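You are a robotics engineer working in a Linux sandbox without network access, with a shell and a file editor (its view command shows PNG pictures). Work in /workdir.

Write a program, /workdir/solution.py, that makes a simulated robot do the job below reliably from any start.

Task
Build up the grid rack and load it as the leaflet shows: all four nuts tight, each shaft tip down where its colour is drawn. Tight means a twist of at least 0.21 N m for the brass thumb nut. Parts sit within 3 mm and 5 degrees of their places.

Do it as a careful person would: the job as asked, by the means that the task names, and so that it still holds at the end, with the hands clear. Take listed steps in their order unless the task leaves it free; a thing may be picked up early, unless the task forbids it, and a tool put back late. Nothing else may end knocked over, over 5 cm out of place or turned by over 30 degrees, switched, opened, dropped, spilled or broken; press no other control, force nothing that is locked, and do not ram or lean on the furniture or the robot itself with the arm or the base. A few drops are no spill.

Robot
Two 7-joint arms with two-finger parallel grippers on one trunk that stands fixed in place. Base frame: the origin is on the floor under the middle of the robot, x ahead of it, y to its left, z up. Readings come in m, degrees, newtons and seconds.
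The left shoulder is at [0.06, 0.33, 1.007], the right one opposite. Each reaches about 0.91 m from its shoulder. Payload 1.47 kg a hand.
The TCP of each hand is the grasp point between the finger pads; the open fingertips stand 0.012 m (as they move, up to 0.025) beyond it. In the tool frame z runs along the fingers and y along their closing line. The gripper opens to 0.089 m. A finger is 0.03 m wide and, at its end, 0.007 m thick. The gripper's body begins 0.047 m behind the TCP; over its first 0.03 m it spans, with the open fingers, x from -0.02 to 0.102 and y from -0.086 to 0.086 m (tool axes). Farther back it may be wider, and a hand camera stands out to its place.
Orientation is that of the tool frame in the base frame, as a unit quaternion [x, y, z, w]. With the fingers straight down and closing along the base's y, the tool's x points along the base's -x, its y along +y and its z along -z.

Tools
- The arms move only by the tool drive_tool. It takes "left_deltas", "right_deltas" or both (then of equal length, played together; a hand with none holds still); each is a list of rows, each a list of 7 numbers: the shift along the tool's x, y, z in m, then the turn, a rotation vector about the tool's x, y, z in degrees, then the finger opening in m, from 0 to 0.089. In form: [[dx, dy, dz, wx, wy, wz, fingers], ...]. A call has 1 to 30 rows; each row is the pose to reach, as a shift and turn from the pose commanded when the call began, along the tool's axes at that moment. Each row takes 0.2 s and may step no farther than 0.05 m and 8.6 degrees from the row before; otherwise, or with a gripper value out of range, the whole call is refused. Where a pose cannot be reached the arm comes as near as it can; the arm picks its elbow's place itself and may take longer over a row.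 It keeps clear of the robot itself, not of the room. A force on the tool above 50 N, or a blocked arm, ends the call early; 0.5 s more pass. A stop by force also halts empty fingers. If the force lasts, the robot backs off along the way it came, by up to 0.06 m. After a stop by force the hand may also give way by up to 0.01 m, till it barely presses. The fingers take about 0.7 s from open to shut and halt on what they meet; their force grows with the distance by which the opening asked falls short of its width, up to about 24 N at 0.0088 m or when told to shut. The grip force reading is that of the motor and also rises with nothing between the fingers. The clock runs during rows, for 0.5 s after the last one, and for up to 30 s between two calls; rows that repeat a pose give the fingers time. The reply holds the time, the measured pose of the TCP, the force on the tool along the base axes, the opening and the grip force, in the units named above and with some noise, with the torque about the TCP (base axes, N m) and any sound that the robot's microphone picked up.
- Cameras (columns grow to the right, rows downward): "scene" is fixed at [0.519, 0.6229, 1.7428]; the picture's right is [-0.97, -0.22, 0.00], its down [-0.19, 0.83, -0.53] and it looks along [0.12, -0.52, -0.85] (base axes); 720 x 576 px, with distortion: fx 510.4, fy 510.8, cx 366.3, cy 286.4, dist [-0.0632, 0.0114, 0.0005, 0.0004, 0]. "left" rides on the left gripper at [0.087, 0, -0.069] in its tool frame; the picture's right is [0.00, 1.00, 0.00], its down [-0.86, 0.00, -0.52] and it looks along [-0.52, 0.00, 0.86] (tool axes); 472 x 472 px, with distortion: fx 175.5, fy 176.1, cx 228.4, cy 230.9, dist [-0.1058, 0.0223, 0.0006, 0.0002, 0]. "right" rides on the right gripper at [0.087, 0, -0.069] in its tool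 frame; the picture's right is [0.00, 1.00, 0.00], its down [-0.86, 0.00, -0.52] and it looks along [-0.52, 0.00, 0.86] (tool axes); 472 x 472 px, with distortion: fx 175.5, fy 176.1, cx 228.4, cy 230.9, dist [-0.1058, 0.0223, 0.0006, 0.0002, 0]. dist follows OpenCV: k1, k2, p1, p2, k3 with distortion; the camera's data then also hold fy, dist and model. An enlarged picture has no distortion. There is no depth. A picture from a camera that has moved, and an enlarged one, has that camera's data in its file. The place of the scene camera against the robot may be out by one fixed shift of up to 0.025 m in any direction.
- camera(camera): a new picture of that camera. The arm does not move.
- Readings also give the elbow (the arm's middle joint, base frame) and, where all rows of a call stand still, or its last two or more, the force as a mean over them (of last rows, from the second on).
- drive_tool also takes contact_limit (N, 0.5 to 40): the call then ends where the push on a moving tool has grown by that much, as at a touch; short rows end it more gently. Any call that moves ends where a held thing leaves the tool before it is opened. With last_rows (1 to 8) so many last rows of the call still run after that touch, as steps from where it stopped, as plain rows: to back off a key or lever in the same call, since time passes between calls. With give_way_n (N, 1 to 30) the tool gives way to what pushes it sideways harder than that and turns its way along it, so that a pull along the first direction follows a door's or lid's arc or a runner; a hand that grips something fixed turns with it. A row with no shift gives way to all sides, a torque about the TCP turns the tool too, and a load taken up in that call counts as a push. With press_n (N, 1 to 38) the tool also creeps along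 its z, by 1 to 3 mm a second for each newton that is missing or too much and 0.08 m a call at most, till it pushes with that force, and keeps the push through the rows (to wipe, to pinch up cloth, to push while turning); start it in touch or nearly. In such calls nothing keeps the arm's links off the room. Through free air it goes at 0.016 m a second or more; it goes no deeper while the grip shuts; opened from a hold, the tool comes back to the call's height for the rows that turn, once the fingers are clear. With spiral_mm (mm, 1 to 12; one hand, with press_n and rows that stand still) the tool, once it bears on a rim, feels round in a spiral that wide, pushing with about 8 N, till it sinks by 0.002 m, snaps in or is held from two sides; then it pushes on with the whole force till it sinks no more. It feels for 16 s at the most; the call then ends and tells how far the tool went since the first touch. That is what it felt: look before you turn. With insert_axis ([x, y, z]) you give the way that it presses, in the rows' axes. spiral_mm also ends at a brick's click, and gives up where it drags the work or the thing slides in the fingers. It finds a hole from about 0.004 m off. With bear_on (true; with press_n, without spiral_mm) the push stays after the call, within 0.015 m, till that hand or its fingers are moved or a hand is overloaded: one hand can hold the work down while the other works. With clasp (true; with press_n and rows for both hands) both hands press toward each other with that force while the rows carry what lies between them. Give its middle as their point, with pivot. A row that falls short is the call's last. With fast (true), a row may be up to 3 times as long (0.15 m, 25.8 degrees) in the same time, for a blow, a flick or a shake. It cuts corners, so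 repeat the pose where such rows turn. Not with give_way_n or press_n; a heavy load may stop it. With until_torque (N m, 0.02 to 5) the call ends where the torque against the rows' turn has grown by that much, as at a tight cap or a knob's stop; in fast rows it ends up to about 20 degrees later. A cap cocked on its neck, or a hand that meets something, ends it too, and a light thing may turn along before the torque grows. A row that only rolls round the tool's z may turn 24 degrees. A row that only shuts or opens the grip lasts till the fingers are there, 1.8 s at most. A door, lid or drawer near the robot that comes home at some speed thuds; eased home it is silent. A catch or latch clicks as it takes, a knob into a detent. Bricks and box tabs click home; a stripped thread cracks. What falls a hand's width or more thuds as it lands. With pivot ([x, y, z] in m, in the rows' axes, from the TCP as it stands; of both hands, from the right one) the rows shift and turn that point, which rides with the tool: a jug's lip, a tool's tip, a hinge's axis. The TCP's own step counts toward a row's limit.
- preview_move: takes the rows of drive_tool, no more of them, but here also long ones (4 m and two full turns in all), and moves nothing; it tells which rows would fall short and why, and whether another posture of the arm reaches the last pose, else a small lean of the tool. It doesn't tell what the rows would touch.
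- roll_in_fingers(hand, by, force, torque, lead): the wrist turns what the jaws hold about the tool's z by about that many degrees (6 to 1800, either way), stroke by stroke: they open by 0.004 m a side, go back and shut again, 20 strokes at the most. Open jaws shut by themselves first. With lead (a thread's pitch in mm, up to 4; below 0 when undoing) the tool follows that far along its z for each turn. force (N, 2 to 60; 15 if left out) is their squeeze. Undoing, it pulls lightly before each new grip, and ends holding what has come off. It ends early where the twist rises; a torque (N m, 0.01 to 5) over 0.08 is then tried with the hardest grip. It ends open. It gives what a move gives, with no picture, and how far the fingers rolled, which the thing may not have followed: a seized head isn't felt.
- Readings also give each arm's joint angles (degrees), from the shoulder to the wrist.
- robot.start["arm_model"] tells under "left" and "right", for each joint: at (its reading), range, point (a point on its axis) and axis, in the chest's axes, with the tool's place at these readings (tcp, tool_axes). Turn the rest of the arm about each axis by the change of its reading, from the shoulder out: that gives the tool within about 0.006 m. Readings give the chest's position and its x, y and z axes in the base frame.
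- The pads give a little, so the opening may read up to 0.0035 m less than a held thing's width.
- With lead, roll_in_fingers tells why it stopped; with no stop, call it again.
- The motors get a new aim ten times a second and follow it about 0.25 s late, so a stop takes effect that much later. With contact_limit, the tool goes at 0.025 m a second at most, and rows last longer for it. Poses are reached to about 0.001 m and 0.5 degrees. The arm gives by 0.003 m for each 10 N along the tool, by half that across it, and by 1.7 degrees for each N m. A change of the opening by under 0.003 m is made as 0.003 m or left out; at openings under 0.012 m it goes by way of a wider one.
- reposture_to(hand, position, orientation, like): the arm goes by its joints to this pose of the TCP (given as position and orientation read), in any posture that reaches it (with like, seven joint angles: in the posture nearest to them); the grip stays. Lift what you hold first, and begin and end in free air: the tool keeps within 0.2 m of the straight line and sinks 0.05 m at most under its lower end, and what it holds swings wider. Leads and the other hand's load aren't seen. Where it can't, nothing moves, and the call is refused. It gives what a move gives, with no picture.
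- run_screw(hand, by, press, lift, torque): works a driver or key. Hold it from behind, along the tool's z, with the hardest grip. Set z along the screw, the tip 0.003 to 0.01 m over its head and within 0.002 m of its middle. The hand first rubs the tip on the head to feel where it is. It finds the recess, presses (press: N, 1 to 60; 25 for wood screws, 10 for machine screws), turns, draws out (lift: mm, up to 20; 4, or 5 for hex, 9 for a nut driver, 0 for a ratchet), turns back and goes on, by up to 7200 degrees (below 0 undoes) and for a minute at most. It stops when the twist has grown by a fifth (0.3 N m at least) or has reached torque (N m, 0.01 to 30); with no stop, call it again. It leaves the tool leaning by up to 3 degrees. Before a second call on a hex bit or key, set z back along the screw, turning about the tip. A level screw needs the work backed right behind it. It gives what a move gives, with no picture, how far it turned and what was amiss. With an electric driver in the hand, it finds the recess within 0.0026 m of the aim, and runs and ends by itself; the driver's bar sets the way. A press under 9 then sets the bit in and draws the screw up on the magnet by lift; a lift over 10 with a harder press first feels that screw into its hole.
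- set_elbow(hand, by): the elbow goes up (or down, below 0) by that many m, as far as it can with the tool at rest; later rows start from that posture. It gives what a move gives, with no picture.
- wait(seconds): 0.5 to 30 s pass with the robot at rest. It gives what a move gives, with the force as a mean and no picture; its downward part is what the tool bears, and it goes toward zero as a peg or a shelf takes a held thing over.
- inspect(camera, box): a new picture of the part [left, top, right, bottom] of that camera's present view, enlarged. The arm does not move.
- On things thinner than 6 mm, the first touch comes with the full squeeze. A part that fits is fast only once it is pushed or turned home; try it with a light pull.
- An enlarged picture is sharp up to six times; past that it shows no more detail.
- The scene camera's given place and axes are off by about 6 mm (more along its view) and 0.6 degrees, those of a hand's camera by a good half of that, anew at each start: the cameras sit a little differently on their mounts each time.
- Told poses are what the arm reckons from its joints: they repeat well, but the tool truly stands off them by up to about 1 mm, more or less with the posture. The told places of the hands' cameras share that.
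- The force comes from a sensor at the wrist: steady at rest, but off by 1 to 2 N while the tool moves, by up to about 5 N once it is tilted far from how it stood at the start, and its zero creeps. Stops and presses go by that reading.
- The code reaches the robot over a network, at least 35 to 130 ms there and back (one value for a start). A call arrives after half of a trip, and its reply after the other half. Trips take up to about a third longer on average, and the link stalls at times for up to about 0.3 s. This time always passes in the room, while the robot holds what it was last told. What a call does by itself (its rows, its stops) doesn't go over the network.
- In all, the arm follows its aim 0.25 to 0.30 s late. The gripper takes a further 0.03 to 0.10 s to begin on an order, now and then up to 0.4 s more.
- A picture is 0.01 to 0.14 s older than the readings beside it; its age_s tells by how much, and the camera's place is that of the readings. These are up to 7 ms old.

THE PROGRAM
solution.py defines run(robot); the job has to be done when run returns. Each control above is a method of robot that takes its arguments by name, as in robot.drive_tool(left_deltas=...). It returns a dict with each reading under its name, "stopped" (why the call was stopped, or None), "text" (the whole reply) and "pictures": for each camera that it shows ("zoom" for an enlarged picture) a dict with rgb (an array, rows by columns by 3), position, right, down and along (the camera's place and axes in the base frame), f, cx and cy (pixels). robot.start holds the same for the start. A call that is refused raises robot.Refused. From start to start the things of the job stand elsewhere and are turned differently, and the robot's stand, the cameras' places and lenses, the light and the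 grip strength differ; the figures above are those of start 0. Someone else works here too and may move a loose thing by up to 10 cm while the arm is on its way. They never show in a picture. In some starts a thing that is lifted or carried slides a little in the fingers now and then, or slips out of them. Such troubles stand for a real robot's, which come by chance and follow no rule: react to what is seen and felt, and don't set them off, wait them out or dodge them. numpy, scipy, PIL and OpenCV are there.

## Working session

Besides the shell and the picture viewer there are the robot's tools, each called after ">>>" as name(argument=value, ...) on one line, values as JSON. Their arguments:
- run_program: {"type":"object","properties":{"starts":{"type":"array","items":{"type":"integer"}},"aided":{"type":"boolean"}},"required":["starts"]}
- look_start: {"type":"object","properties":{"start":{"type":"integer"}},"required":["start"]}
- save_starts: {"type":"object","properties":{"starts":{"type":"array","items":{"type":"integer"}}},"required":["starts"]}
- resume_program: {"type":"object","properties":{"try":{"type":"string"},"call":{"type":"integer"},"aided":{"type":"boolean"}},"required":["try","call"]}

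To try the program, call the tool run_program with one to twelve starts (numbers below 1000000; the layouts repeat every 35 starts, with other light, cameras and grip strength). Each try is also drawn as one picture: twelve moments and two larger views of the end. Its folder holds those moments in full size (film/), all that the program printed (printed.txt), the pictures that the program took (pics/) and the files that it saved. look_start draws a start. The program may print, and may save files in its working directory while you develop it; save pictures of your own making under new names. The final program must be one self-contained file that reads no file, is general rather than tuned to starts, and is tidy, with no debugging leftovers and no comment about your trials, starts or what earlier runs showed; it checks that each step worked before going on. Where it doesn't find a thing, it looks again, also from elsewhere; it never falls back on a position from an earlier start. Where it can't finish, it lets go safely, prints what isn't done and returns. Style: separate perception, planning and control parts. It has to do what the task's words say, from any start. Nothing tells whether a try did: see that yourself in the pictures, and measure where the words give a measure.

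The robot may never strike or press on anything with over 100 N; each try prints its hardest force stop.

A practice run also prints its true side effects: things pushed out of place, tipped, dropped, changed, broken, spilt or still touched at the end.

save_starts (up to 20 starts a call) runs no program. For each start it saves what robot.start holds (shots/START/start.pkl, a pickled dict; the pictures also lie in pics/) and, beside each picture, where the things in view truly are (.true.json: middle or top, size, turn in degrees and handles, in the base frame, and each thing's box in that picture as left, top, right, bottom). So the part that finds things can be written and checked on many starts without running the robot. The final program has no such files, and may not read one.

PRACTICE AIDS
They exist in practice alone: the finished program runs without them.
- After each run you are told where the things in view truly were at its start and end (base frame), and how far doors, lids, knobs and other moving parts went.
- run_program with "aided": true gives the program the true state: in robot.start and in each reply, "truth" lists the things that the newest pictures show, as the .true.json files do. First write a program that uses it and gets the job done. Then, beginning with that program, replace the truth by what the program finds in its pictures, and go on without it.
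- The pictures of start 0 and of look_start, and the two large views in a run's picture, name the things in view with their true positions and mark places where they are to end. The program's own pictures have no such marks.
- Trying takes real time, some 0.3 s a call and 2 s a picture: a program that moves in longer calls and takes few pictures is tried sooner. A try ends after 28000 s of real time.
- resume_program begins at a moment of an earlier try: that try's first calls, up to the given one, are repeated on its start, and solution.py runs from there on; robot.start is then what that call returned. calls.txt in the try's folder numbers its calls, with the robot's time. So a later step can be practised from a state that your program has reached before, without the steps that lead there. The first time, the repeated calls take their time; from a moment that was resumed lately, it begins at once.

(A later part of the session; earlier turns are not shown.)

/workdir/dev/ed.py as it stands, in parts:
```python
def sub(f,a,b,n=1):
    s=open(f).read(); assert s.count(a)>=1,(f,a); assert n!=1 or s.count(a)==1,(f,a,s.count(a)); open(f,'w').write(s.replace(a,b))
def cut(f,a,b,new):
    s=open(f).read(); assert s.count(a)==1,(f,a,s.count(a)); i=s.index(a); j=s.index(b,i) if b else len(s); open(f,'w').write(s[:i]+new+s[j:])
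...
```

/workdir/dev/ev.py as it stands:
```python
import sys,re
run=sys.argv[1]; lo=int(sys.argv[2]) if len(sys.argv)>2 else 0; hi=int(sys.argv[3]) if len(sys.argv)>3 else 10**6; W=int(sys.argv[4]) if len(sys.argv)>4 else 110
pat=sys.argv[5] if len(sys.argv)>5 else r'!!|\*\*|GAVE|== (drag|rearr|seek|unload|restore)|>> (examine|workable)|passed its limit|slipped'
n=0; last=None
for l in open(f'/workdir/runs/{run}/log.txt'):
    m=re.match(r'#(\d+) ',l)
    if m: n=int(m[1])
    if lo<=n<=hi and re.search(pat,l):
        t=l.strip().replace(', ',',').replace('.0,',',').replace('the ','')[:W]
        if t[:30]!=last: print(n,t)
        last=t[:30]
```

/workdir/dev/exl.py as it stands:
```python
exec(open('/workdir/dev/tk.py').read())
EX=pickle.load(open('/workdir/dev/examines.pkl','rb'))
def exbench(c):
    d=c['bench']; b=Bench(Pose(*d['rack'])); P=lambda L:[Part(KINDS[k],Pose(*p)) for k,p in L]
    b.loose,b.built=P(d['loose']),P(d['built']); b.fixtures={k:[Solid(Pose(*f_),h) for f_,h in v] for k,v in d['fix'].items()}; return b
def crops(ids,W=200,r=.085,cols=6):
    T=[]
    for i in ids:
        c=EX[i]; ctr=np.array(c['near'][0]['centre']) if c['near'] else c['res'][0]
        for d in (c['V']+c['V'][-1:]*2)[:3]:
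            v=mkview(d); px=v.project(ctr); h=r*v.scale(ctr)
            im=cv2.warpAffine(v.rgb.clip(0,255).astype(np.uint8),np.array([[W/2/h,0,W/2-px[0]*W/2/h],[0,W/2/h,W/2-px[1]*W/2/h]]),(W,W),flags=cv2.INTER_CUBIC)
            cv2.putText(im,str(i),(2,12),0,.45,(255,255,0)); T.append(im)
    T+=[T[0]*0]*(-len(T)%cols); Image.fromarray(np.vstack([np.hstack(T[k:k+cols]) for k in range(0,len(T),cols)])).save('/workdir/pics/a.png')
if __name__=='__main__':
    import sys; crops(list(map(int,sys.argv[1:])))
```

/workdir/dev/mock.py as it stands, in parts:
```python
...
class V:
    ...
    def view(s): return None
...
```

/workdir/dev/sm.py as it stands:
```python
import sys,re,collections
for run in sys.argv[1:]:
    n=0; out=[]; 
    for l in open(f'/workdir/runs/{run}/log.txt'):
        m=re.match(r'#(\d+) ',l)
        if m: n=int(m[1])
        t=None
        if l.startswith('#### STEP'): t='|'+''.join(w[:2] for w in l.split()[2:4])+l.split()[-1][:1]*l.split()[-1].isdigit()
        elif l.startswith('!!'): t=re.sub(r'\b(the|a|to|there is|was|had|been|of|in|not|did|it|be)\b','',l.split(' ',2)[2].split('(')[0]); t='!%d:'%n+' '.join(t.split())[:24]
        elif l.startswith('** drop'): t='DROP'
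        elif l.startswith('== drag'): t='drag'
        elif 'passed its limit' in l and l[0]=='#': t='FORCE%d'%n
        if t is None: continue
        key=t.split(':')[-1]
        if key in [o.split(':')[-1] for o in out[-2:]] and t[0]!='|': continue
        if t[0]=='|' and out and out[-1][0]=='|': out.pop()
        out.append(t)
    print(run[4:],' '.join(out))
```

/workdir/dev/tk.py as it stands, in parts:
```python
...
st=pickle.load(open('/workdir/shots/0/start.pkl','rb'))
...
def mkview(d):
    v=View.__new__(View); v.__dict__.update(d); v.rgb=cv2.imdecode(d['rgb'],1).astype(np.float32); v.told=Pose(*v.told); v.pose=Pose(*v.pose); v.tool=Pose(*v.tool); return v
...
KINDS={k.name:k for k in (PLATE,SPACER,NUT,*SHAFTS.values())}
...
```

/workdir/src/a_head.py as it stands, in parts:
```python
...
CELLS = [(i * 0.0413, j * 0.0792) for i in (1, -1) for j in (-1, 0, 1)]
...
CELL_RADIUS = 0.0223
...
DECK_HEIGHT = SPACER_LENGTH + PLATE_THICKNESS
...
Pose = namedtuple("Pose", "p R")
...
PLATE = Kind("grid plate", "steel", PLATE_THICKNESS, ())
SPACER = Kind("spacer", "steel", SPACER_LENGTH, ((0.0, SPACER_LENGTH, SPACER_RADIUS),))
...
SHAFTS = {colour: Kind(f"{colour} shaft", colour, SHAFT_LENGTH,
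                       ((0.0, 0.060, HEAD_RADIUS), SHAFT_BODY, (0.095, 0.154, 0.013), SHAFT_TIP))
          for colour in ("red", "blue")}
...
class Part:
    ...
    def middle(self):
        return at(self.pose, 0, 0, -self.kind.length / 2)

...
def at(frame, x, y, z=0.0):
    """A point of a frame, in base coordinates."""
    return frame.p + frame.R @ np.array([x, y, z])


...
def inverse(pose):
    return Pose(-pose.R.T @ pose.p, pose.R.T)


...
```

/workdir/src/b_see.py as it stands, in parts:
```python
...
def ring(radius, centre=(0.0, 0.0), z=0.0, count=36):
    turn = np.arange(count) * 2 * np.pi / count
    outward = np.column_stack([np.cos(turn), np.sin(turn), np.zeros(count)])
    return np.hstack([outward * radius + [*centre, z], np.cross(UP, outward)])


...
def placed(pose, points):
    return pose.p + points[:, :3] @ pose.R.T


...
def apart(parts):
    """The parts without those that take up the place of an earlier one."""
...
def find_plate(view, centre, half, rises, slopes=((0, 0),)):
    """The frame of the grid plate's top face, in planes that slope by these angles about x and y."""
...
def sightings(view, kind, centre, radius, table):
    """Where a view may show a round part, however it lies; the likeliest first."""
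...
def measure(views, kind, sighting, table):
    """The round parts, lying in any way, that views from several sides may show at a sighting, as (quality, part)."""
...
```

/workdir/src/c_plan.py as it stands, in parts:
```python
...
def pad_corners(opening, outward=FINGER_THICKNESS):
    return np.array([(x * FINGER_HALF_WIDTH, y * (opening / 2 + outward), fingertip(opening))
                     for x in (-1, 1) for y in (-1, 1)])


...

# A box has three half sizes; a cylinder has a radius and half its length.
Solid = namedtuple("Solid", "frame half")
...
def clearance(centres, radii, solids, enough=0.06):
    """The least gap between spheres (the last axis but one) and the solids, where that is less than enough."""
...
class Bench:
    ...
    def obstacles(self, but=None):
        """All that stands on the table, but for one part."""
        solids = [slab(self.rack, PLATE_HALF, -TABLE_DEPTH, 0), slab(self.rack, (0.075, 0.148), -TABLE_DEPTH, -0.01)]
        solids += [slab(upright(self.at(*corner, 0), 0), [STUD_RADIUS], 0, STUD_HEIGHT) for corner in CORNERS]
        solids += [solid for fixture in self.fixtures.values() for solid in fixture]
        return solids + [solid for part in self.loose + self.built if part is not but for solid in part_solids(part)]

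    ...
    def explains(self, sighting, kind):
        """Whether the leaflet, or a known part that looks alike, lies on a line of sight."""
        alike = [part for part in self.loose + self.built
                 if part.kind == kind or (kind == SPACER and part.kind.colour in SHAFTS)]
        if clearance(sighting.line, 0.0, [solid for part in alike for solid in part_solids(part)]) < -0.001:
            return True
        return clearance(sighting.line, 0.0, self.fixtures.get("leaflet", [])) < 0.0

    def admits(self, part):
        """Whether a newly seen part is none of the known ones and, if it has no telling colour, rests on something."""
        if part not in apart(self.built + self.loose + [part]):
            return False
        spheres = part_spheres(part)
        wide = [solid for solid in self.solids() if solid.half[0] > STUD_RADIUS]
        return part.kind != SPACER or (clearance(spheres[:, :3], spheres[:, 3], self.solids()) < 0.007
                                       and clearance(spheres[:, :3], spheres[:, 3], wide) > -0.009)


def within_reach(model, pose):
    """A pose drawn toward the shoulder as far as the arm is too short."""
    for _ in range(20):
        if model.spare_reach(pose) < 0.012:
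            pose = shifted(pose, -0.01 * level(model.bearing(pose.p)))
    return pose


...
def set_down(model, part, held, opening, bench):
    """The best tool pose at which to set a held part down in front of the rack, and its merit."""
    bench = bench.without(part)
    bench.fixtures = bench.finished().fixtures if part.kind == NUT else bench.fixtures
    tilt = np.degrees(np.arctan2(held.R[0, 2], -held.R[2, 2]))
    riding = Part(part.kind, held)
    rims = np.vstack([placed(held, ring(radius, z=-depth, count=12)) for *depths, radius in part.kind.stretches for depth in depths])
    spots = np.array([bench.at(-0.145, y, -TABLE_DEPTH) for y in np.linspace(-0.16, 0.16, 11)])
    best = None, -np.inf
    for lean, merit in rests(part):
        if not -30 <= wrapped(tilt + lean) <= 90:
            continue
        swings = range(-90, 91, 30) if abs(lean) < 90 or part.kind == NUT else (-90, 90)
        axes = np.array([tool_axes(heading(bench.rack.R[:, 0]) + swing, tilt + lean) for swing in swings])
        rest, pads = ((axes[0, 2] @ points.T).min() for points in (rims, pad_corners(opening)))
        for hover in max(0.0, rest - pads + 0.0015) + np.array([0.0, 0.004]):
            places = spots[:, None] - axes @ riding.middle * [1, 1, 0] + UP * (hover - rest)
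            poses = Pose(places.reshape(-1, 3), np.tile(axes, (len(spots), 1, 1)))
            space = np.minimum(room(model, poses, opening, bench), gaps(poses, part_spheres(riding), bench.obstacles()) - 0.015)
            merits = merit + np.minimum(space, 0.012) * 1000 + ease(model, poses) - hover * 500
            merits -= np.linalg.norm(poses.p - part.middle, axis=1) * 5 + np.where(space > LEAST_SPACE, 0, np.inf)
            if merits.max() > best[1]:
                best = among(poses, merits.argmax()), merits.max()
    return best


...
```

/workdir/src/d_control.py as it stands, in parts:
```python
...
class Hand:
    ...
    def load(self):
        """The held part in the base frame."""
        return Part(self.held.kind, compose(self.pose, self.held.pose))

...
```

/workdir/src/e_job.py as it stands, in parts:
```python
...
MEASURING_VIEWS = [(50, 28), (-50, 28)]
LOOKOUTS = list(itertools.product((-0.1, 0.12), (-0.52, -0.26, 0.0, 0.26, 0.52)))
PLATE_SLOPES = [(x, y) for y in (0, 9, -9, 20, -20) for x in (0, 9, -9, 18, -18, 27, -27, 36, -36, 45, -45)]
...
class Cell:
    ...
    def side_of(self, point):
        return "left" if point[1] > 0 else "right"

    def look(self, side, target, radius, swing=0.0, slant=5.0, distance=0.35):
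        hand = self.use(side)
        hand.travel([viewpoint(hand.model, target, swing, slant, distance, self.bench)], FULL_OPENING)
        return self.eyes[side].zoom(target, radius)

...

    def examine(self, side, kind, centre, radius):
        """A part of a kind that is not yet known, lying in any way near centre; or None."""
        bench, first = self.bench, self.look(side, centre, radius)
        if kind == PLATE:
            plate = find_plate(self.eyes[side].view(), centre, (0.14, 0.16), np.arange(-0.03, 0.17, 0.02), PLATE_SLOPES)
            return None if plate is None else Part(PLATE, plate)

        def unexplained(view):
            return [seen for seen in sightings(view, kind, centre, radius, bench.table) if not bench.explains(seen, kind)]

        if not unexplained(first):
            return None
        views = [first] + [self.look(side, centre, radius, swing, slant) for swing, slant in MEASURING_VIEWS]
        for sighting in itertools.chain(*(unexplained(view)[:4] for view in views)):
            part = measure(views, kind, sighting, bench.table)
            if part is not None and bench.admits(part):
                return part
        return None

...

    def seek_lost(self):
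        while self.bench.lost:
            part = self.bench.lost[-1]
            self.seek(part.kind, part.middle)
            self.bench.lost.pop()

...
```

```bash
cd /workdir; cat dev/tk.py; cat dev/dbg.py; cat dev/ex.py
```

```text
import pickle,time,json,os,glob
from PIL import Image
exec(''.join(open(f).read() for f in sorted(glob.glob('/workdir/src/[a-c]_*.py'))))
np.set_printoptions(precision=4, suppress=True, linewidth=160)
st=pickle.load(open('/workdir/shots/0/start.pkl','rb'))
A={s:ArmModel(st,s) for s in SIDES}
table=[slab(upright([1,0,0.74],0),(2,2),-0.1,0)]
NOB=np.zeros((0,4))
def shot_truth(n):
    seen={}
    for f in glob.glob(f'/workdir/shots/{n}/pics/*true*'):
        T=json.load(open(f)); T=T if isinstance(T,list) else T['things']
        for t in T: seen[(t['name'],tuple(t['centre']))]=t
    return list(seen.values())
def true_rack(n):
    p=[t for t in shot_truth(n%35) if 'plate' in t['name']][0]['centre']; return upright([p[0]-.01,p[1]-.33,.78],0)
def load(f,mount=None):
    d=pickle.load(open(f if f.endswith('pkl') else f+'.pkl','rb')); v=View.__new__(View); v.__dict__.update(d); v.rgb=v.rgb.astype(np.float32); v.told=Pose(*v.told); v.pose=Pose(*v.pose)
    if mount is not None: v.pose=nudged(v.told,mount)
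    return v
S20=[0,1,4,5,8,9,12,15,18,19]
def v20(n,name):
    d=f'/workdir/runs/020_start{n}/'
    def ld(k,m=None):
        v=load(d+k,m); v.centre=v.centre-.5; return v
    side=name.split('_')[0]; f=d+side+'_cal2.pkl'
    if name=='scene': return ld(name)
    if not os.path.exists(f): pickle.dump(calibrate([ld(f'{side}_c{k}') for k in range(6)],true_rack(n))[0],open(f,'wb'))
    return ld(name,pickle.load(open(f,'rb')))
def truth20(n,w): return [t for t in pickle.load(open(f'/workdir/runs/020_start{n}/truth.pkl','rb')) if w in t['name']]
def draw(v,pts,name,k=2):
    im=cv2.resize(v.rgb.clip(0,255).astype(np.uint8),None,fx=k,fy=k,interpolation=cv2.INTER_CUBIC)
    for p in v.project(pts): cv2.circle(im,tuple(int(round(x)) for x in np.clip((p+.5)*k-.5,-99,9999)),1,(0,255,0),-1)
    Image.fromarray(im).save('/workdir/pics/'+name+'.png')
def views(run):
    out={}
    with open(f'/workdir/runs/{run}/views.pkl','rb') as f:
        while True:
            try: n,d=pickle.load(f)
            except EOFError: return out
            out[n]=d
def mkview(d):
    v=View.__new__(View); v.__dict__.update(d); v.rgb=cv2.imdecode(d['rgb'],1).astype(np.float32); v.told=Pose(*v.told); v.pose=Pose(*v.pose); v.tool=Pose(*v.tool); return v
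def rect(v,c,half,step,name,grid=.02):
    im,pts=v.from_above(np.array(c,float),half,step); im=np.clip(np.nan_to_num(im)**.75*4.2,0,255).astype(np.uint8)[::-1,::-1].copy(); pts=pts[::-1,::-1]
    for ax,vals in((0,pts[:,0,0]),(1,pts[0,:,1])):
        for g in np.arange(np.ceil(vals.min()/grid)*grid,vals.max(),grid):
            k=int(np.abs(vals-g).argmin())
            if ax==0: im[k,::6]=(255,255,0); cv2.putText(im,'%d'%round(g*1e3),(0,k),0,.35,(255,255,0))
            else: im[::6,k]=(255,255,0); cv2.putText(im,'%d'%round(g*1e3),(k,10),0,.35,(255,255,0))
    Image.fromarray(im).save('/workdir/pics/'+name+'.png')
KINDS={k.name:k for k in (PLATE,SPACER,NUT,*SHAFTS.values())}
def truth_part(t):
    n=t['name']; c=np.array(t['centre'],float)
    if 'plate' in n: return Part(PLATE,upright(c+UP*.0015,t['yaw']+90))
    k=SPACER if 'spacer' in n else NUT if 'nut' in n else SHAFTS[n.split()[0]]
    ax=UP if t['tilt']<1 else level(t['yaw'])*np.sin(np.radians(t['tilt']))+UP*np.cos(np.radians(t['tilt']))
    return Part(k,pointing(c+ax*k.length/2,ax))
def true_bench(n):
    b=Bench(true_rack(n)); b.loose=apart([truth_part(t) for t in shot_truth(n) if 'plate' not in t['name']])+[truth_part(t) for t in shot_truth(n) if 'plate' in t['name']][:1]; b.enter_holders()
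    b.fixtures['leaflet']=[slab(Pose(b.at(.30,-.09,.095),rotation([0,1,0],-60)),LEAFLET_HALF,-.01,.004)]
    return b
def benches(run):
    out={}
    with open(f'/workdir/runs/{run}/bench.pkl','rb') as f:
        while True:
            try: n,d=pickle.load(f)
            except EOFError: return out
            b=Bench(Pose(*d['rack'])); P=lambda L:[Part(KINDS[k],Pose(*p)) for k,p in L]
            b.loose,b.built,b.lost=P(d['loose']),P(d['built']),P(d['lost']); b.fixtures={k:[Solid(Pose(*f_),h) for f_,h in v] for k,v in d['fix'].items()}; b.joints=d['joints']; out[n]=b
M=list(A.values())
def tsph(op,held=None):
    s=[finger_spheres(op),hand_spheres(op)]
    return np.vstack(s+[part_spheres(held)] if held else s)
import re
_c={}
def balanced(run,V,n):
    side=[m[2] for l in open(f'/workdir/runs/{run}/log.txt') for m in [re.match(r"#(\d+) (?:inspect|camera) \{'camera': '(\w+)'",l)] if m and int(m[1])==n][0]
    if (run,side) not in _c:
        ks=[int(m[1]) for l in open(f'/workdir/runs/{run}/log.txt') for m in [re.match(r"#(\d+) inspect \{'camera': '%s'"%side,l)] if m][:6]
        _c[run,side]=colour_cast([mkview(V[k]) for k in ks],true_rack(int(run.split('start')[1])))
    v=mkview(V[n]); v.rgb=(v.rgb/_c[run,side]).astype(np.float32); return v
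_v20=v20
def v20(n,name):
    v=_v20(n,name); side=name.split('_')[0]
    if (n,side) not in _c: _c[n,side]=colour_cast([_v20(n,f'{side}_c{k}') for k in range(6)],true_rack(n))
    v.rgb=(v.rgb/_c[n,side]).astype(np.float32); return v
import time, pickle
from PIL import Image
np.set_printoptions(precision=4, suppress=True, linewidth=200)
LOGF=open('log.txt','w')
def dbg(*a): print(*a,file=LOGF,flush=True)
class Log:
    STD=('time_s','left_position','left_orientation','left_ft_','left_opening','left_grasp','left_joint ','left_elbow','right_position','right_orientation','right_ft_','right_opening','right_grasp','right_joint ','right_elbow','chest ','left joints allow','right joints allow','left_mean','right_mean')
    def __init__(s,r): s.r=r; s.start=r.start; s.Refused=r.Refused; s.n=0; s.f=LOGF
    def __getattr__(s,k):
        f=getattr(s.r,k)
        def g(**kw):
            s.n+=1
            r=f(**kw); x=[l.replace('the force on the tool changed by as much as was asked; the commanded pose now lies on the row\'s line, as far along as the tool got','CONTACT') for l in r['text'].split('\n') if not l.startswith(s.STD)]
            if k in('inspect','camera'): s.f.write('#%d %s %s\n'%(s.n,k,kw)); return r
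            o={a:(len(b) if a.endswith('deltas') else b) for a,b in kw.items() if a not in('position','orientation','like')}
            sd='left' if ('left_deltas' in kw or kw.get('hand')=='left') else 'right' if k!='wait' else getattr(s,'sd','left'); s.sd=sd
            if 'time_s' in r: s.f.write('#%d t%.0f %s %s p%s q%s F%s T%s w%s g%s %s\n'%(s.n,r['time_s'],k,o,r[sd+'_position'],[round(a) for a in r[sd+'_joint angles']],r[sd+'_ft_force'],r[sd+'_ft_torque'],r[sd+'_opening'],r[sd+'_grasp_force'],' | '.join(x))); s.f.flush()
            return r
        return g
def show(h,tag=''):
    dbg(tag,h.side[0],'t',h.link.readings['time_s'],'p',h.pose.p,'q',h.joints.round().astype(int),'F',h.reading('ft_force'),'T',h.reading('ft_torque'),'w',h.opening)
def shot(link,cam,name,box=None):
    p=link.robot.inspect(camera=cam,box=[int(b) for b in box])['pictures']['zoom'] if box is not None else link.robot.camera(camera=cam)['pictures'][cam]
    Image.fromarray(p['rgb']).save(name+'.png'); pickle.dump(p,open(name+'.pkl','wb')); return p
def tru(link,name,cam='scene'):
    return [t for t in link.robot.camera(camera=cam)['truth'] if name in t['name']]
def enter(h,path,boxes):
    q,c=h.model.best_posture(path,boxes,h.joints); dbg('  enter',h.side,None if q is None else q.round(),round(c,1))
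    try: h.reposture(path[0],q)
    except Failure as e:
        dbg('   refused',e); h.move(path[0]); show(h,'cart')
        try: h.reposture(path[0],q)
        except Failure as e: dbg('   refused again',e)
# dataset of examine calls with three views
exec(open('/workdir/dev/tk.py').read())
def cases(run):
    V=views(run); Bs=benches(run); out=[]; cur=[]; kind=None; n=0
    for l in open(f'/workdir/runs/{run}/log.txt'):
        m=re.match(r'#(\d+) ',l)
        if m:
            n=int(m[1])
            if 'inspect' in l[:20] or 'camera' in l[:14]: cur.append(n)
        if l.startswith('== seek'): kind=KINDS[re.match(r'== seek \[([a-z ]+?) \[',l)[1]]; cur=[]; b=Bs[max(k for k in Bs if k<=n)]
        if l.startswith('>> examine'):
            m=re.search(r'\[([-\d.,]+)\] ax\[([-\d.,e]+)\]',l); res=None if not m else (np.array(eval(m[1]))/1e3,np.array(eval(m[2])))
            T={}
            for k in cur:
                for t in V[k]['truth']:
                    if (kind.name.split()[0] in t['name']): T[tuple(t['centre'])]=t
            known=[p for p in b.loose+b.built if p.kind==kind]
            new=[t for t in T.values() if all(np.linalg.norm(p.middle-t['centre'])>.015 for p in known)]
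            out.append(dict(run=run,n=cur,kind=kind,bench=b,res=res,new=new,V=[V[k] for k in cur])); cur=[]
    return out
if __name__=='__main__':
    import sys
    ALL=[]
    for run in sys.argv[1:]:
        for c in cases(run):
            c0=c['V'][0]['args']; near=[t for t in c['new'] if c0 and np.linalg.norm((np.array(t['centre'])-c0[0])[:2])<.2 and t['centre'][2]>.7]
            if c['res'] is None and not near and len(c['n'])<3: continue
            b=c['bench']; c['bench']=dict(rack=tuple(b.rack),loose=[(p.kind.name,tuple(p.pose)) for p in b.loose],built=[(p.kind.name,tuple(p.pose)) for p in b.built],fix={k:[(tuple(s.frame),s.half) for s in v] for k,v in b.fixtures.items()}); c['kind']=c['kind'].name; c['near']=near; ALL.append(c)
    pickle.dump(ALL,open('/workdir/dev/examines.pkl','wb')); print(len(ALL))
    import collections; st=collections.Counter()
    for i,c in enumerate(ALL):
        t=c['near'] and min(c['near'],key=lambda t:np.linalg.norm(np.array(t['centre'])-(c['res'][0] if c['res'] else 0)))
        if c['res'] is None: tag='miss' if t else 'none-ok'
        elif not t: tag='ghost'
        else:
            e=np.linalg.norm(c['res'][0]-t['centre']); tl=np.degrees(np.arccos(c['res'][1][2])); tag='ok' if e<.004 and min(abs(tl-t['tilt']),abs(180-tl-t['tilt']) if c['kind']!='nut' else 99)<8 else 'off'
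        st[c['kind'][-5:],tag]+=1
        if tag not in('ok','none-ok') and c['kind']!='nut': print(i,c['run'][9:],c['n'][0],len(c['n']),c['kind'][:5],tag,c['res'] and (c['res'][0].round(3).tolist(),c['res'][1].round(2).tolist()),t and (t['centre'],t['tilt'],t['yaw']))
    print(sorted(st.items()))
```

```bash
cd /workdir; export OMP_NUM_THREADS=1; cat > dev/t14.py <<'E'
__name__='x'
exec(open('/workdir/dev/exl.py').read())
for i,c in enumerate(EX):
    if 'shaft' in c['kind']: print(i,c['run'][9:],c['n'][0],len(c['V']),c['kind'][:3],c['V'][0]['args'][0].round(2),c['res'] and (c['res'][0].round(3).tolist(),int(np.degrees(np.arccos(c['res'][1][2])))),[(t['centre'],t['tilt'],t['yaw']) for t in c['near']])
crops([44,52,76,150,162,165],W=200,r=.12)
E
python3 dev/t14.py
```

```text
14 106 1076 3 red [ 0.69 -0.31  0.78] ([0.758, -0.264, 0.773], 76) [([0.758, -0.263, 0.773], 77, -66.0)]
15 106 1113 3 red [ 0.62 -0.09  0.78] ([0.625, -0.086, 0.759], 85) [([0.625, -0.085, 0.759], 84, -1.0)]
22 109 576 3 blu [ 0.66 -0.19  0.78] ([0.66, -0.198, 0.779], 89) [([0.66, -0.198, 0.78], 90, -90.0)]
23 109 782 3 red [0.68 0.   0.78] ([0.682, 0.002, 0.868], 21) [([0.683, 0.001, 0.867], 22, 139.0)]
24 109 844 3 blu [ 0.68 -0.31  0.78] ([0.681, -0.35, 0.777], 75) [([0.682, -0.353, 0.775], 75, 98.0)]
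44 113 1588 1 blu [ 0.71 -0.15  0.78] None [([0.729, -0.266, 0.785], 65, 15.0)]
45 113 1590 3 blu [ 0.62 -0.28  0.78] ([0.728, -0.265, 0.784], 65) [([0.729, -0.266, 0.785], 65, 15.0)]
46 113 1635 3 blu [ 0.58 -0.02  0.78] ([0.573, -0.026, 0.758], 84) [([0.574, -0.027, 0.759], 84, 0.0)]
47 113 1654 3 blu [ 0.57 -0.03  0.78] ([0.575, -0.027, 0.757], 84) [([0.574, -0.028, 0.759], 84, 0.0)]
48 113 1679 3 blu [0.58 0.04 0.78] ([0.586, 0.042, 0.758], 83) [([0.587, 0.041, 0.759], 83, 178.0)]
49 113 1702 3 blu [0.57 0.04 0.78] ([0.573, 0.043, 0.759], 84) [([0.574, 0.042, 0.759], 84, -177.0)]
50 113 1829 3 blu [0.71 0.01 0.78] ([0.685, 0.049, 0.908], 85) [([0.686, 0.049, 0.908], 84, 32.0)]
51 113 1936 3 red [ 0.69 -0.21  0.78] ([0.68, -0.189, 0.833], 13) [([0.679, -0.191, 0.833], 15, 118.0)]
52 113 1953 3 red [ 0.68 -0.19  0.78] ([0.62, -0.193, 0.754], 80) [([0.621, -0.193, 0.76], 86, 76.0)]
53 113 2019 3 red [ 0.66 -0.53  0.78] ([0.655, -0.531, 0.779], 90) [([0.655, -0.53, 0.78], 90, -90.0)]
54 113 2394 3 red [0.72 0.28 0.78] None []
76 44 587 3 blu [ 0.89 -0.18  0.78] None [([0.729, -0.129, 0.835], 0, 120.0)]
77 44 593 3 blu [ 0.67 -0.18  0.78] ([0.729, -0.13, 0.836], 0) [([0.729, -0.129, 0.835], 0, 120.0)]
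108 53 842 3 red [ 0.66 -0.19  0.78] ([0.655, -0.189, 0.781], 90) [([0.656, -0.19, 0.78], 90, 90.0)]
111 54 850 3 red [ 0.66 -0.31  0.78] ([0.659, -0.314, 0.78], 90) [([0.66, -0.314, 0.78], 90, 21.0)]
148 76 736 3 blu [ 0.7  -0.18  0.78] ([0.751, -0.197, 0.774], 97) [([0.751, -0.198, 0.772], 97, 80.0)]
149 76 850 3 red [ 0.7  -0.04  0.78] ([0.712, -0.104, 0.783], 100) [([0.71, -0.105, 0.783], 100, -159.0)]
150 76 1000 1 blu [0.68 0.08 0.78] None [([0.734, 0.109, 0.94], 62, 146.0)]
151 76 1002 1 blu [0.62 0.08 0.78] None [([0.734, 0.109, 0.94], 62, 146.0)]
152 76 1004 3 blu [0.84 0.08 0.78] None [([0.734, 0.109, 0.94], 62, 146.0), ([0.699, 0.09, 0.907], 52, 134.0)]
162 85 448 3 red [ 0.66 -0.09  0.78] ([0.656, -0.089, 0.786], 91) [([0.658, -0.09, 0.78], 90, -90.0)]
163 85 544 1 blu [0.86 0.1  0.78] None [([0.949, 0.143, 0.759], 83, -4.0)]
164 85 546 1 blu [0.84 0.13 0.78] None [([0.949, 0.143, 0.759], 83, -4.0)]
165 85 554 3 blu [0.84 0.39 0.78] ([0.952, 0.143, 0.756], 83) []
166 85 580 3 red [ 0.72 -0.08  0.78] ([0.743, -0.042, 0.767], 88) [([0.744, -0.043, 0.762], 87, 75.0)]
```

View /workdir/pics/a.png

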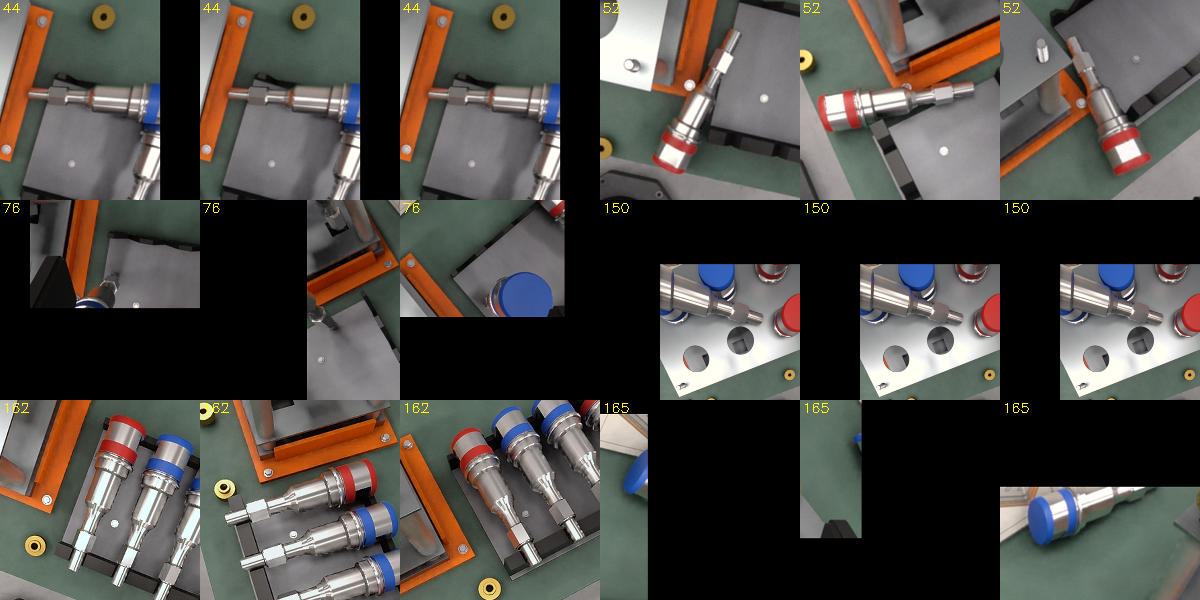

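```bash
cd /workdir; python3 dev/sm.py $(ls runs | grep -E '^02[6-8]') | cut -c1-400; echo; python3 dev/sm.py $(ls runs | grep -E '^029') | cut -c1-1100
```

```text
start8 
start0 !218:spacer go !232:part slid too far finger !658:red shaft slipped out fi !674:no room take red shaft
start1 !163:nut slipped out fingers !791:red shaft is no longer s
start12 drag !65:nut where !143:spacer slipped out finge !251:spacer moved first !269:spacer keeps sliding fin drag !632:nut moved first !939:blue shaft slipped out f !1007:red shaft slipped out fi !1016:no room take red shaft
start15 
start18 drag FORCE48 !48:left hand get where sent drag FORCE50 !50:left hand get where sent drag FORCE52 !52:left hand get where sent drag FORCE54 !54:left hand get where sent drag FORCE56 !56:left hand get where sent drag FORCE58 !58:left hand get where sent drag FORCE60 !60:left hand get where sent drag FORCE62 !62:left hand get where sent
start19 !53:fingers missed nut !140:spacer does sit its plac
start3 !147:grid plate slipped out f !622:blue shaft slipped out f
start4 drag !64:nut where
start5 !70:spacer slipped out finge !643:blue shaft slipped out f
start8 !137:part slid too far finger !537:red shaft go
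start18 

start106 |fisp1 DROP !55:spacer slipped out finge !71:spacer where !90:fingers missed spacer !131:spacer moved first |fisp2 DROP !164:spacer slipped out finge |fisp3 DROP !219:spacer slipped out finge |fisp4 DROP !261:spacer slipped out finge |fith !315:grid plate slipped out f DROP !328:grid plate slipped out !345:grid plate moved first !351:grid plate slipped out f |losh1 DROP |losh2 !650:shaft's body caught its  |losh3 DROP !723:blue shaft slipped out f |losh5 !889:no blue shaft found |losh6 DROP !1073:red shaft slipped out fi !1097:red shaft keeps sliding  |chth !1173:blue shaft is no longer 
start109 |moth drag !47:nut where !97:no room take nut |fisp2 DROP !126:spacer slipped out finge |fith DROP !222:grid plate slipped out !241:grid plate moved first |stnu4 !338:no room take nut |losh2 DROP !573:blue shaft slipped out f |losh3 DROP |losh4 !756:red shaft keeps sliding  DROP !776:red shaft slipped out fi |losh5 DROP !841:blue shaft slipped out f |losh6 DROP |chth
start113 |fisp1 !123:spacer go DROP !227:spacer slipped out finge !324:spacer go |fisp2 DROP !627:spacer slipped out finge !719:spacer go |fisp4 DROP !930:spacer slipped out finge !1034:no room take spacer |stnu1 DROP !1077:nut slipped out fingers drag !1086:no room move nut |stnu3 drag !1106:no room move nut |stnu4 !1116:nut slipped out fingers |losh1 !1292:red shaft go |losh2 DROP !1584:blue shaft slipped out f !1614:right hand get where sen !1651:fingers missed blue shaf !1685:blue shaft moved first |losh3 DROP !1823:blue shaft slipped out f |losh4 DROP !1929:red shaft slipped out fi !1950:fingers missed red shaft FORCE1970 !1970:left hand get where sent !1974:red shaft slipped out fi !2111:red shaft go |losh6 !2266:no red shaft found |chth !2454:red shaft is no longer s
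start117 |moth drag !49:nut where !73:no room take nut |fisp1 DROP !84:spacer slipped out finge |fisp3 DROP !145:spacer slipped out finge !239:no room take spacer |fith !348:grid plate go FORCE350 !350:left hand get where sent FORCE351 !352:grid plate slipped out f !364:grid plate where !375:fingers missed grid plat
start35 |fisp1 !86:spacer slide down stud !100:spacer keeps sliding fin |fisp2 !157:spacer is seen hand |stnu2 !283:nut where drag !294:no room move nut |stnu4 drag !322:no room move nut |chth
start44 |fisp3 !123:spacer is seen hand |losh3 !570:blue shaft slipped out f |chth
start53 |moth drag !49:nut where !120:no room move nut drag |fisp2 !182:part slid too far finger !191:spacer slipped out finge |fisp4 !259:spacer is seen hand !307:spacer where !349:fingers missed spacer !523:no room take spacer |stnu2 !632:nut slipped out fingers |stnu4 drag !713:no room move nut |losh1 !839:red shaft slipped out fi |chth
start54 |moth !49:nut where drag !56:no room move nut |fisp1 !92:part slid too far finger |stnu4 drag !336:no room move nut |losh2 !616:blue shaft go |losh3 !767:blue shaft keeps sliding |losh4 !847:fingers missed red shaft |losh5 !1027:blue shaft go |chth
start72 |fisp1 DROP !58:spacer slipped out finge !105:spacer moved first |fisp2 DROP !137:spacer slipped out finge !236:fingers missed spacer !287:no room take spacer |fith !312:grid plate does sit its  FORCE327 !327:left hand get where sent FORCE329 !330:grid plate slipped out f !351:grid plate where !368:left hand get where sent !370:grid plate slipped out f
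start75 |fisp1 DROP !57:spacer slipped out finge |fisp4 DROP |fith !167:grid plate slipped out !171:no room take grid plate
start76 |fisp2 DROP !90:spacer slipped out finge |fisp3 DROP !136:spacer slipped out finge |fisp4 DROP !182:spacer slipped out finge !242:fingers missed spacer |stnu2 !382:nut where DROP !403:nut slipped out fingers !438:nut moved first drag !439:no room move nut |stnu4 drag !470:no room move nut |losh1 DROP |losh3 !733:blue shaft slipped out f |losh4 DROP !844:red shaft slipped out fi |losh5 DROP !949:blue shaft is seen hand |losh6 DROP !1070:red shaft is seen hand |chth !1119:blue shaft is no longer 
start85 |fisp1 DROP !57:spacer slipped out finge |fisp2 DROP !118:spacer is seen hand !176:spacer where !216:spacer moved first |fisp4 DROP !270:spacer slipped out finge |stnu1 DROP !335:nut slipped out fingers drag !344:no room move nut |stnu3 drag !375:no room move nut |losh1 DROP !445:red shaft slipped out fi |losh2 DROP !537:blue shaft slipped out f !560:no room take blue shaft |losh4 DROP !575:red shaft slipped out fi !586:no room take red shaft |losh5 !588:no room take blue shaft |losh6 !588:no room take red shaft |chth !592:blue shaft is no longer 
```

```bash
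cd /workdir; export OMP_NUM_THREADS=1; cat dev/ed.py; cat > /tmp/e.py <<'E'
exec(open('/workdir/dev/ed.py').read())
cut(C,'    def admits(self, part):','def within_reach','''    def misfit(self, part):
        """How far a round part would hover over what it rests on, or be sunk into it. It may stand in a cell."""
        points = skin(part)
        over_cells = np.linalg.norm(placed(inverse(self.rack), points)[:, None, :2] - CELLS, axis=2).min(1) < CELL_RADIUS
        gap = clearance(points[:, None], 0.0, self.obstacles())[~over_cells].min(initial=np.inf)
        return abs(min(gap, points[:, 2].min() - self.table))

    def likeliest(self, candidates):
        """Of pairs of a quality and a newly seen part, the best that is no known part and rests on something; or None."""
        rated = []
        for quality, part in candidates:
            misfit = 0.0 if part.kind.colour in SHAFTS else self.misfit(part)
            if misfit < 0.008 and part in apart(self.built + self.loose + [part]):
                rated.append((quality - 25 * max(0.0, misfit - 0.001), part))
        return max(rated, key=lambda entry: entry[0], default=(0.0, None))


''')
sub(C,'''# A box has three half sizes''','''def skin(part):
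    """Points all over a round part."""
    return np.vstack([placed(part.pose, ring(radius, z=-depth, count=12)) for top, bottom, radius in part.kind.stretches
                      for depth in np.linspace(top, bottom, int((bottom - top) / 0.012) + 2)])


# A box has three half sizes''')
sub(C,'''    rims = np.vstack([placed(held, ring(radius, z=-depth, count=12)) for *depths, radius in part.kind.stretches for depth in depths])
''','')
sub(C,'for points in (rims, pad_corners(opening))','for points in (skin(riding), pad_corners(opening))')
E
python3 /tmp/e.py; cat > dev/t13.py <<'E'
import sys; __name__='x'
exec(open('/workdir/dev/exl.py').read())
OUT={}
def run_case(i):
    c=EX[i]; kind=KINDS[c['kind']]; b=exbench(c); V=[mkview(d) for d in c['V']]; ctr,rad=c['V'][0]['args']; t0=time.time()
    S=[s for s in sightings(V[0],kind,ctr,rad,b.table) if not b.explains(s,kind)]; t1=time.time()
    OUT[i]=[(k,q,tuple(p.pose)) for k,s in enumerate(S[:6]) for q,p in measure(V,kind,s,b.table)]
    print(i,len(S),'%.0f+%.0fs'%(t1-t0,time.time()-t1),flush=True)
ids=[k for k,c in enumerate(EX) if len(c['V'])==3 and c['kind'] in('nut','spacer')][int(sys.argv[1])::2]
for i in ids: run_case(i)
pickle.dump(OUT,open(f'/tmp/c13_{sys.argv[1]}.pkl','wb'))
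E
time (python3 dev/t13.py 0 >/tmp/o0 & python3 dev/t13.py 1 > /tmp/o1; wait); tail -n 12 /tmp/o0 | tr '\n' ';'
```

```text
def sub(f,a,b,n=1):
    s=open(f).read(); assert s.count(a)>=1,(f,a); assert n!=1 or s.count(a)==1,(f,a,s.count(a)); open(f,'w').write(s.replace(a,b))
def cut(f,a,b,new):
    s=open(f).read(); assert s.count(a)==1,(f,a,s.count(a)); i=s.index(a); j=s.index(b,i) if b else len(s); open(f,'w').write(s[:i]+new+s[j:])
H,B,C,D,J=['/workdir/src/%s.py'%x for x in('a_head','b_see','c_plan','d_control','e_job')]
128 7 1+5s;135 15 2+6s;137 19 2+7s;139 20 1+6s;141 6 2+7s;143 7 2+7s;145 1 0+2s;147 1 0+2s;154 19 2+6s;156 18 2+6s;158 17 2+6s;160 18 2+7s;
real	5m33.721s
user	10m24.122s
sys	0m3.382s
```

```bash
cd /workdir; export OMP_NUM_THREADS=1; cat > dev/t15.py <<'E'
import sys; __name__='x'
exec(open('/workdir/dev/exl.py').read())
OUT={**pickle.load(open('/tmp/c13_0.pkl','rb')),**pickle.load(open('/tmp/c13_1.pkl','rb'))}
import collections; st=collections.Counter(); Q=[]
for i in sorted(OUT):
    c=EX[i]; kind=KINDS[c['kind']]; b=exbench(c); cand=[(q,Part(kind,Pose(*p))) for k,q,p in OUT[i]]
    s,p=b.likeliest(cand); ctr=c['V'][0]['args'][0]
    near=[t for t in c['near'] if np.linalg.norm((t['centre']-ctr)[:2])<.15]
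    if p is None: tag='miss' if near else 'none'; t=near and near[0]
    else:
        t=min(c['near'],key=lambda t:np.linalg.norm(p.middle-t['centre']),default=None); e=np.linalg.norm(p.middle-t['centre']) if t else 1
        dl=t and min(abs(p.lean-t['tilt']),abs(180-p.lean-t['tilt']) if kind==SPACER else 99)
        tag='ghost' if e>.02 else 'ok' if e<.0045 and dl<8 else 'off'
    st[kind.name,tag]+=1
    if tag=='ok': Q.append(round(s,2))
    if tag not in('ok','none'): print(i,c['run'][9:],kind.name,tag,p and ('%.2f'%s,p.middle.round(3).tolist(),int(p.lean)),t and (t['centre'],t['tilt']),[('%.2f'%q,int(x.lean),round(b.misfit(x)*1e3),round(np.linalg.norm(x.middle-t['centre'])*1e3) if t else None) for q,x in sorted(cand,key=lambda e:-e[0])[:3]])
print(sorted(st.items()),sorted(Q)[:12])
E
python3 dev/t15.py
```

```text
3 106 spacer off ('0.53', [0.695, 0.184, 0.779], 78) ([0.694, 0.188, 0.776], 90) [('0.55', 88, 5, 7), ('0.55', 78, 2, 6), ('0.49', 78, 2, 6)]
7 106 spacer off ('0.47', [0.655, 0.144, 0.793], 5) ([0.651, 0.142, 0.793], 0) [('0.47', 5, 0, 5), ('0.46', 89, 3, 118)]
33 113 spacer miss None ([0.573, 0.112, 0.751], 90) [('0.64', 89, 9, 8), ('0.63', 88, 9, 8), ('0.62', 82, 19, 13)]
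34 113 spacer off ('0.49', [0.577, 0.111, 0.753], 87) ([0.573, 0.112, 0.751], 90) [('0.49', 87, 1, 5), ('0.49', 86, 1, 5)]
35 113 spacer ghost ('0.42', [0.761, -0.169, 0.816], 89) None [('0.56', 89, 6, None), ('0.55', 89, 6, None), ('0.50', 89, 6, None)]
39 113 spacer ghost ('0.47', [0.696, -0.215, 0.808], 87) None [('0.58', 89, 32, None), ('0.57', 87, 5, None), ('0.57', 89, 32, None)]
40 113 spacer ghost ('0.47', [0.767, 0.433, 0.765], 89) None [('0.47', 89, 0, None), ('0.46', 89, 0, None)]
56 117 nut off ('0.35', [0.878, 0.235, 0.746], 61) ([0.873, 0.234, 0.754], 90) [('0.48', 61, 6, 9), ('0.46', 19, 6, 11)]
65 117 spacer ghost ('0.37', [0.687, -0.1, 0.748], 88) None [('0.63', 89, 35, None), ('0.52', 80, 31, None), ('0.51', 80, 32, None)]
66 117 spacer ghost ('0.46', [0.768, 0.532, 0.765], 89) None [('0.46', 89, 1, None), ('0.45', 89, 1, None), ('0.45', 89, 1, None)]
100 53 spacer ghost ('0.67', [0.749, 0.205, 0.751], 89) None [('0.68', 89, 1, None), ('0.62', 89, 1, None), ('0.54', 86, 7, None)]
117 72 spacer off ('0.41', [0.661, 0.373, 0.759], 89) ([0.663, 0.371, 0.776], 90) [('0.53', 89, 6, 18), ('0.47', 86, 6, 14), ('0.46', 82, 4, 13)]
125 72 spacer ghost ('0.46', [0.645, -0.351, 0.795], 62) None [('0.46', 72, 17, None), ('0.46', 62, 0, None), ('0.46', 81, 2, None)]
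126 72 spacer ghost ('0.39', [0.642, -0.358, 0.804], 56) None [('0.46', 56, 4, None)]
146 76 nut miss None ([0.531, 0.156, 0.754], 90) [('0.69', 113, 10, 130), ('0.64', 117, 10, 126), ('0.60', 59, 13, 130)]
161 85 nut off ('0.70', [0.573, -0.03, 0.746], 0) ([0.573, -0.031, 0.747], 180) [('0.76', 0, 4, 2), ('0.75', 0, 4, 2), ('0.70', 178, 2, 5)]
[(('nut', 'miss'), 1), (('nut', 'off'), 2), (('nut', 'ok'), 18), (('spacer', 'ghost'), 8), (('spacer', 'miss'), 1), (('spacer', 'none'), 36), (('spacer', 'off'), 4), (('spacer', 'ok'), 50)] [np.float64(0.48), np.float64(0.49), np.float64(0.49), np.float64(0.54), np.float64(0.55), np.float64(0.55), np.float64(0.55), np.float64(0.56), np.float64(0.56), np.float64(0.56), np.float64(0.57), np.float64(0.57)]
```

```bash
cd /workdir; export OMP_NUM_THREADS=1; cat > /tmp/e.py <<'E'
exec(open('/workdir/dev/ed.py').read())
cut(J,'    def examine(self, side, kind, centre, radius):','    def seek_lost','''    def triangulate(self, kind, centre, radius):
        """The likeliest unknown round part of a kind that views from three sides show near centre, after its quality."""
        bench, side = self.bench, self.side_of(centre)

        def unexplained(view):
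            return [seen for seen in sightings(view, kind, centre, radius, bench.table) if not bench.explains(seen, kind)][:6]

        views, candidates = [self.look(side, centre, radius)], []
        first = unexplained(views[0])
        if first:
            views += [self.look(side, centre, radius, swing, slant) for swing, slant in MEASURING_VIEWS]
            for sighting in itertools.chain(first, (seen for view in views[1:] for seen in unexplained(view)[:2])):
                candidates += measure(views, kind, sighting, bench.table)
                if bench.likeliest(candidates)[0] > 0.62:
                    break
        return bench.likeliest(candidates)

    def examine(self, kind, centre):
        """A part of a kind that is not yet known, lying in any way near centre; or None."""
        if kind == PLATE:
            side = self.side_of(centre)
            self.look(side, centre, 0.18)
            plate = find_plate(self.eyes[side].view(), centre, (0.14, 0.16), np.arange(-0.03, 0.17, 0.02), PLATE_SLOPES)
            return None if plate is None else Part(PLATE, plate)
        quality, part = self.triangulate(kind, centre, 0.19)
        if quality > 0.42:
            closer = self.triangulate(kind, part.middle, kind.length / 2 + 0.04)
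            if closer[0] > 0.5 or quality < 0.62:
                quality, part = closer
        return part if quality > 0.5 else None

    def seek(self, kind, near):
        """Looks for a part of a kind, first where it was last and then all over the table; whether it was found."""
        bench = self.bench
        lookouts = sorted((bench.at(*spot) for spot in LOOKOUTS), key=lambda point: np.linalg.norm((point - near)[:2]))
        for centre in [np.append(near[:2], bench.rack.p[2]), *lookouts]:
            part = self.examine(kind, centre)
            if part is not None:
                bench.loose.insert(0, part)
                return True
        return False

''')
sub(J,'LOOKOUTS = list(itertools.product((-0.1, 0.12), (-0.52, -0.26, 0.0, 0.26, 0.52)))','LOOKOUTS = [(0.0, 0.0, DECK_HEIGHT), *itertools.product((-0.1, 0.12), (-0.52, -0.26, 0.0, 0.26, 0.52), [0.0])]')
E
python3 /tmp/e.py; python3 dev/ev.py 029_start106 780 1000 150 '!!|\*\*|GAVE|slipped|== |>> (examine|find_top|find_held|find_swung)|   T' | head -50
```

```text
784 == present [Hand function]
787 T ded shaft [0.816,0.06,0.985] yaw 108.0 tilt 5 [0.892,1.077]
787 >> find_swung  -> blue [814.4,59.1,989.1] ax[-0.069,0.009,0.998] 0.1s
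788 T ded shaft [0.816,0.06,0.985] yaw 108.0 tilt 5 [0.892,1.077]
790 T ded shaft [0.812,0.061,0.993] yaw 108.0 tilt 1 [0.902,1.083]
790 >> find_swung  -> blue [810,60.3,991.6] ax[-0.037,0.013,0.999] 0.2s
791 T ded shaft [0.812,0.061,0.993] yaw 108.0 tilt 1 [0.902,1.083]
791 == insert_shaft [P([814.3,59.8,1072.4] z[0.665,-0.24,-0.707]) P([814.3,59.8,929.4] z[0.665,-0.24,-0.707])]
807 == centre_shaft [blue shaft [812.4,58.8,937.5] P([816.6,59.3,929.6] z[0.669,-0.243,-0.702])]
810 T ded shaft [0.81,0.061,0.848] yaw 108.0 tilt 1 [0.758,0.939]
810 >> find_top [blue shaft [812.4,58.8,937.5]] -> [812.1,59.7,938.9] 0.1s
811 T ded shaft [0.81,0.061,0.848] yaw 108.0 tilt 1 [0.758,0.939]
811 >> find_top [blue shaft [811.7,59.6,937.5]] -> [812.1,59.7,938.9] 0.1s
811 == install [red shaft [-0.0413 -0.0792 0.158] method]
811 == pick [red s[709.9,-415.5,779.7] ax[1,0.011,0.0] G(right P([725.9,-415.3,777.7] z[-0,0,-1.0]) sp11.7 m11.5)]
816 T ded shaft [0.71,-0.414,0.78] yaw 0.0 tilt 90 [0.756,0.804]
820 == pass_shaft [P([10.7,0,-9.0] z[0.766,0,-0.643])]
820 == present [Hand function]
822 T ded shaft [0.69,-0.221,0.914] yaw 75.0 tilt 1 [0.823,1.004]
822 >> find_held  -> red s[689.9,-224.4,910.1] ax[0.011,0.08,0.997] 1.3s
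824 T ded shaft [0.691,-0.22,0.919] yaw 75.0 tilt 5 [0.827,1.011]
824 >> find_held  -> red s[691.9,-222.1,916.0] ax[-0.008,-0.016,1.0] 2.7s
830 T ded shaft [0.692,-0.223,0.919] yaw 75.0 tilt 3 [0.827,1.01]
830 >> find_top [red shaft [691.7,-224.1,1006.0]] -> [691.1,-228.9,1008.9] 0.1s
832 T ded shaft [0.692,-0.224,0.919] yaw 75.0 tilt 3 [0.827,1.01]
832 >> find_top [red shaft [691.1,-228.9,1008.9]] -> [691.4,-228.8,1008.2] 0.1s
834 T ded shaft [0.692,-0.224,0.919] yaw 75.0 tilt 3 [0.827,1.01]
834 >> find_top [red shaft [691.4,-228.8,1008.2]] -> [691.2,-229.3,1009.9] 0.1s
839 == present [Hand function]
841 T ded shaft [0.73,-0.098,0.989] yaw 93.0 tilt 2 [0.898,1.08]
841 >> find_swung  -> red s[729.4,-98.6,991.5] ax[-0.045,0.009,0.999] 0.1s
842 T ded shaft [0.73,-0.098,0.988] yaw 93.0 tilt 2 [0.897,1.079]
842 == insert_shaft [P([729.3,-97.8,1069.6] z[0.627,-0.402,-0.667]) P([729.3,-97.8,926.6] z[0.627,-0.402,-0.667])]
860 == centre_shaft [red shaft [729.6,-99.9,937.5] P([731.2,-99,927.0] z[0.624,-0.407,-0.667])]
864 T ded shaft [0.727,-0.097,0.848] yaw 94.0 tilt 2 [0.757,0.939]
864 >> find_top [red shaft [729.6,-99.9,937.5]] -> [729.3,-99.7,939.0] 0.1s
865 T ded shaft [0.727,-0.097,0.848] yaw 94.0 tilt 2 [0.757,0.939]
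865 >> find_top [red shaft [729.8,-99.1,937.5]] -> [729.3,-99.7,939.0] 0.1s
865 == install [blue shaft [-0.0413 0 0.158] method]
865 == seek [blue shaft [769.5,280.3,779.5]]
868 >> examine  -> None 0.2s
870 >> examine  -> None 0.1s
872 >> examine  -> None 0.2s
879 >> examine  -> None 0.3s
881 >> examine  -> None 0.2s
889 !! install no blue shaft was found
889 == install [blue shaft [-0.0413 0 0.158] method]
889 == seek [blue shaft [769.5,278.5,779.7]]
892 >> examine  -> None 0.4s
894 >> examine  -> None 0.1s
```

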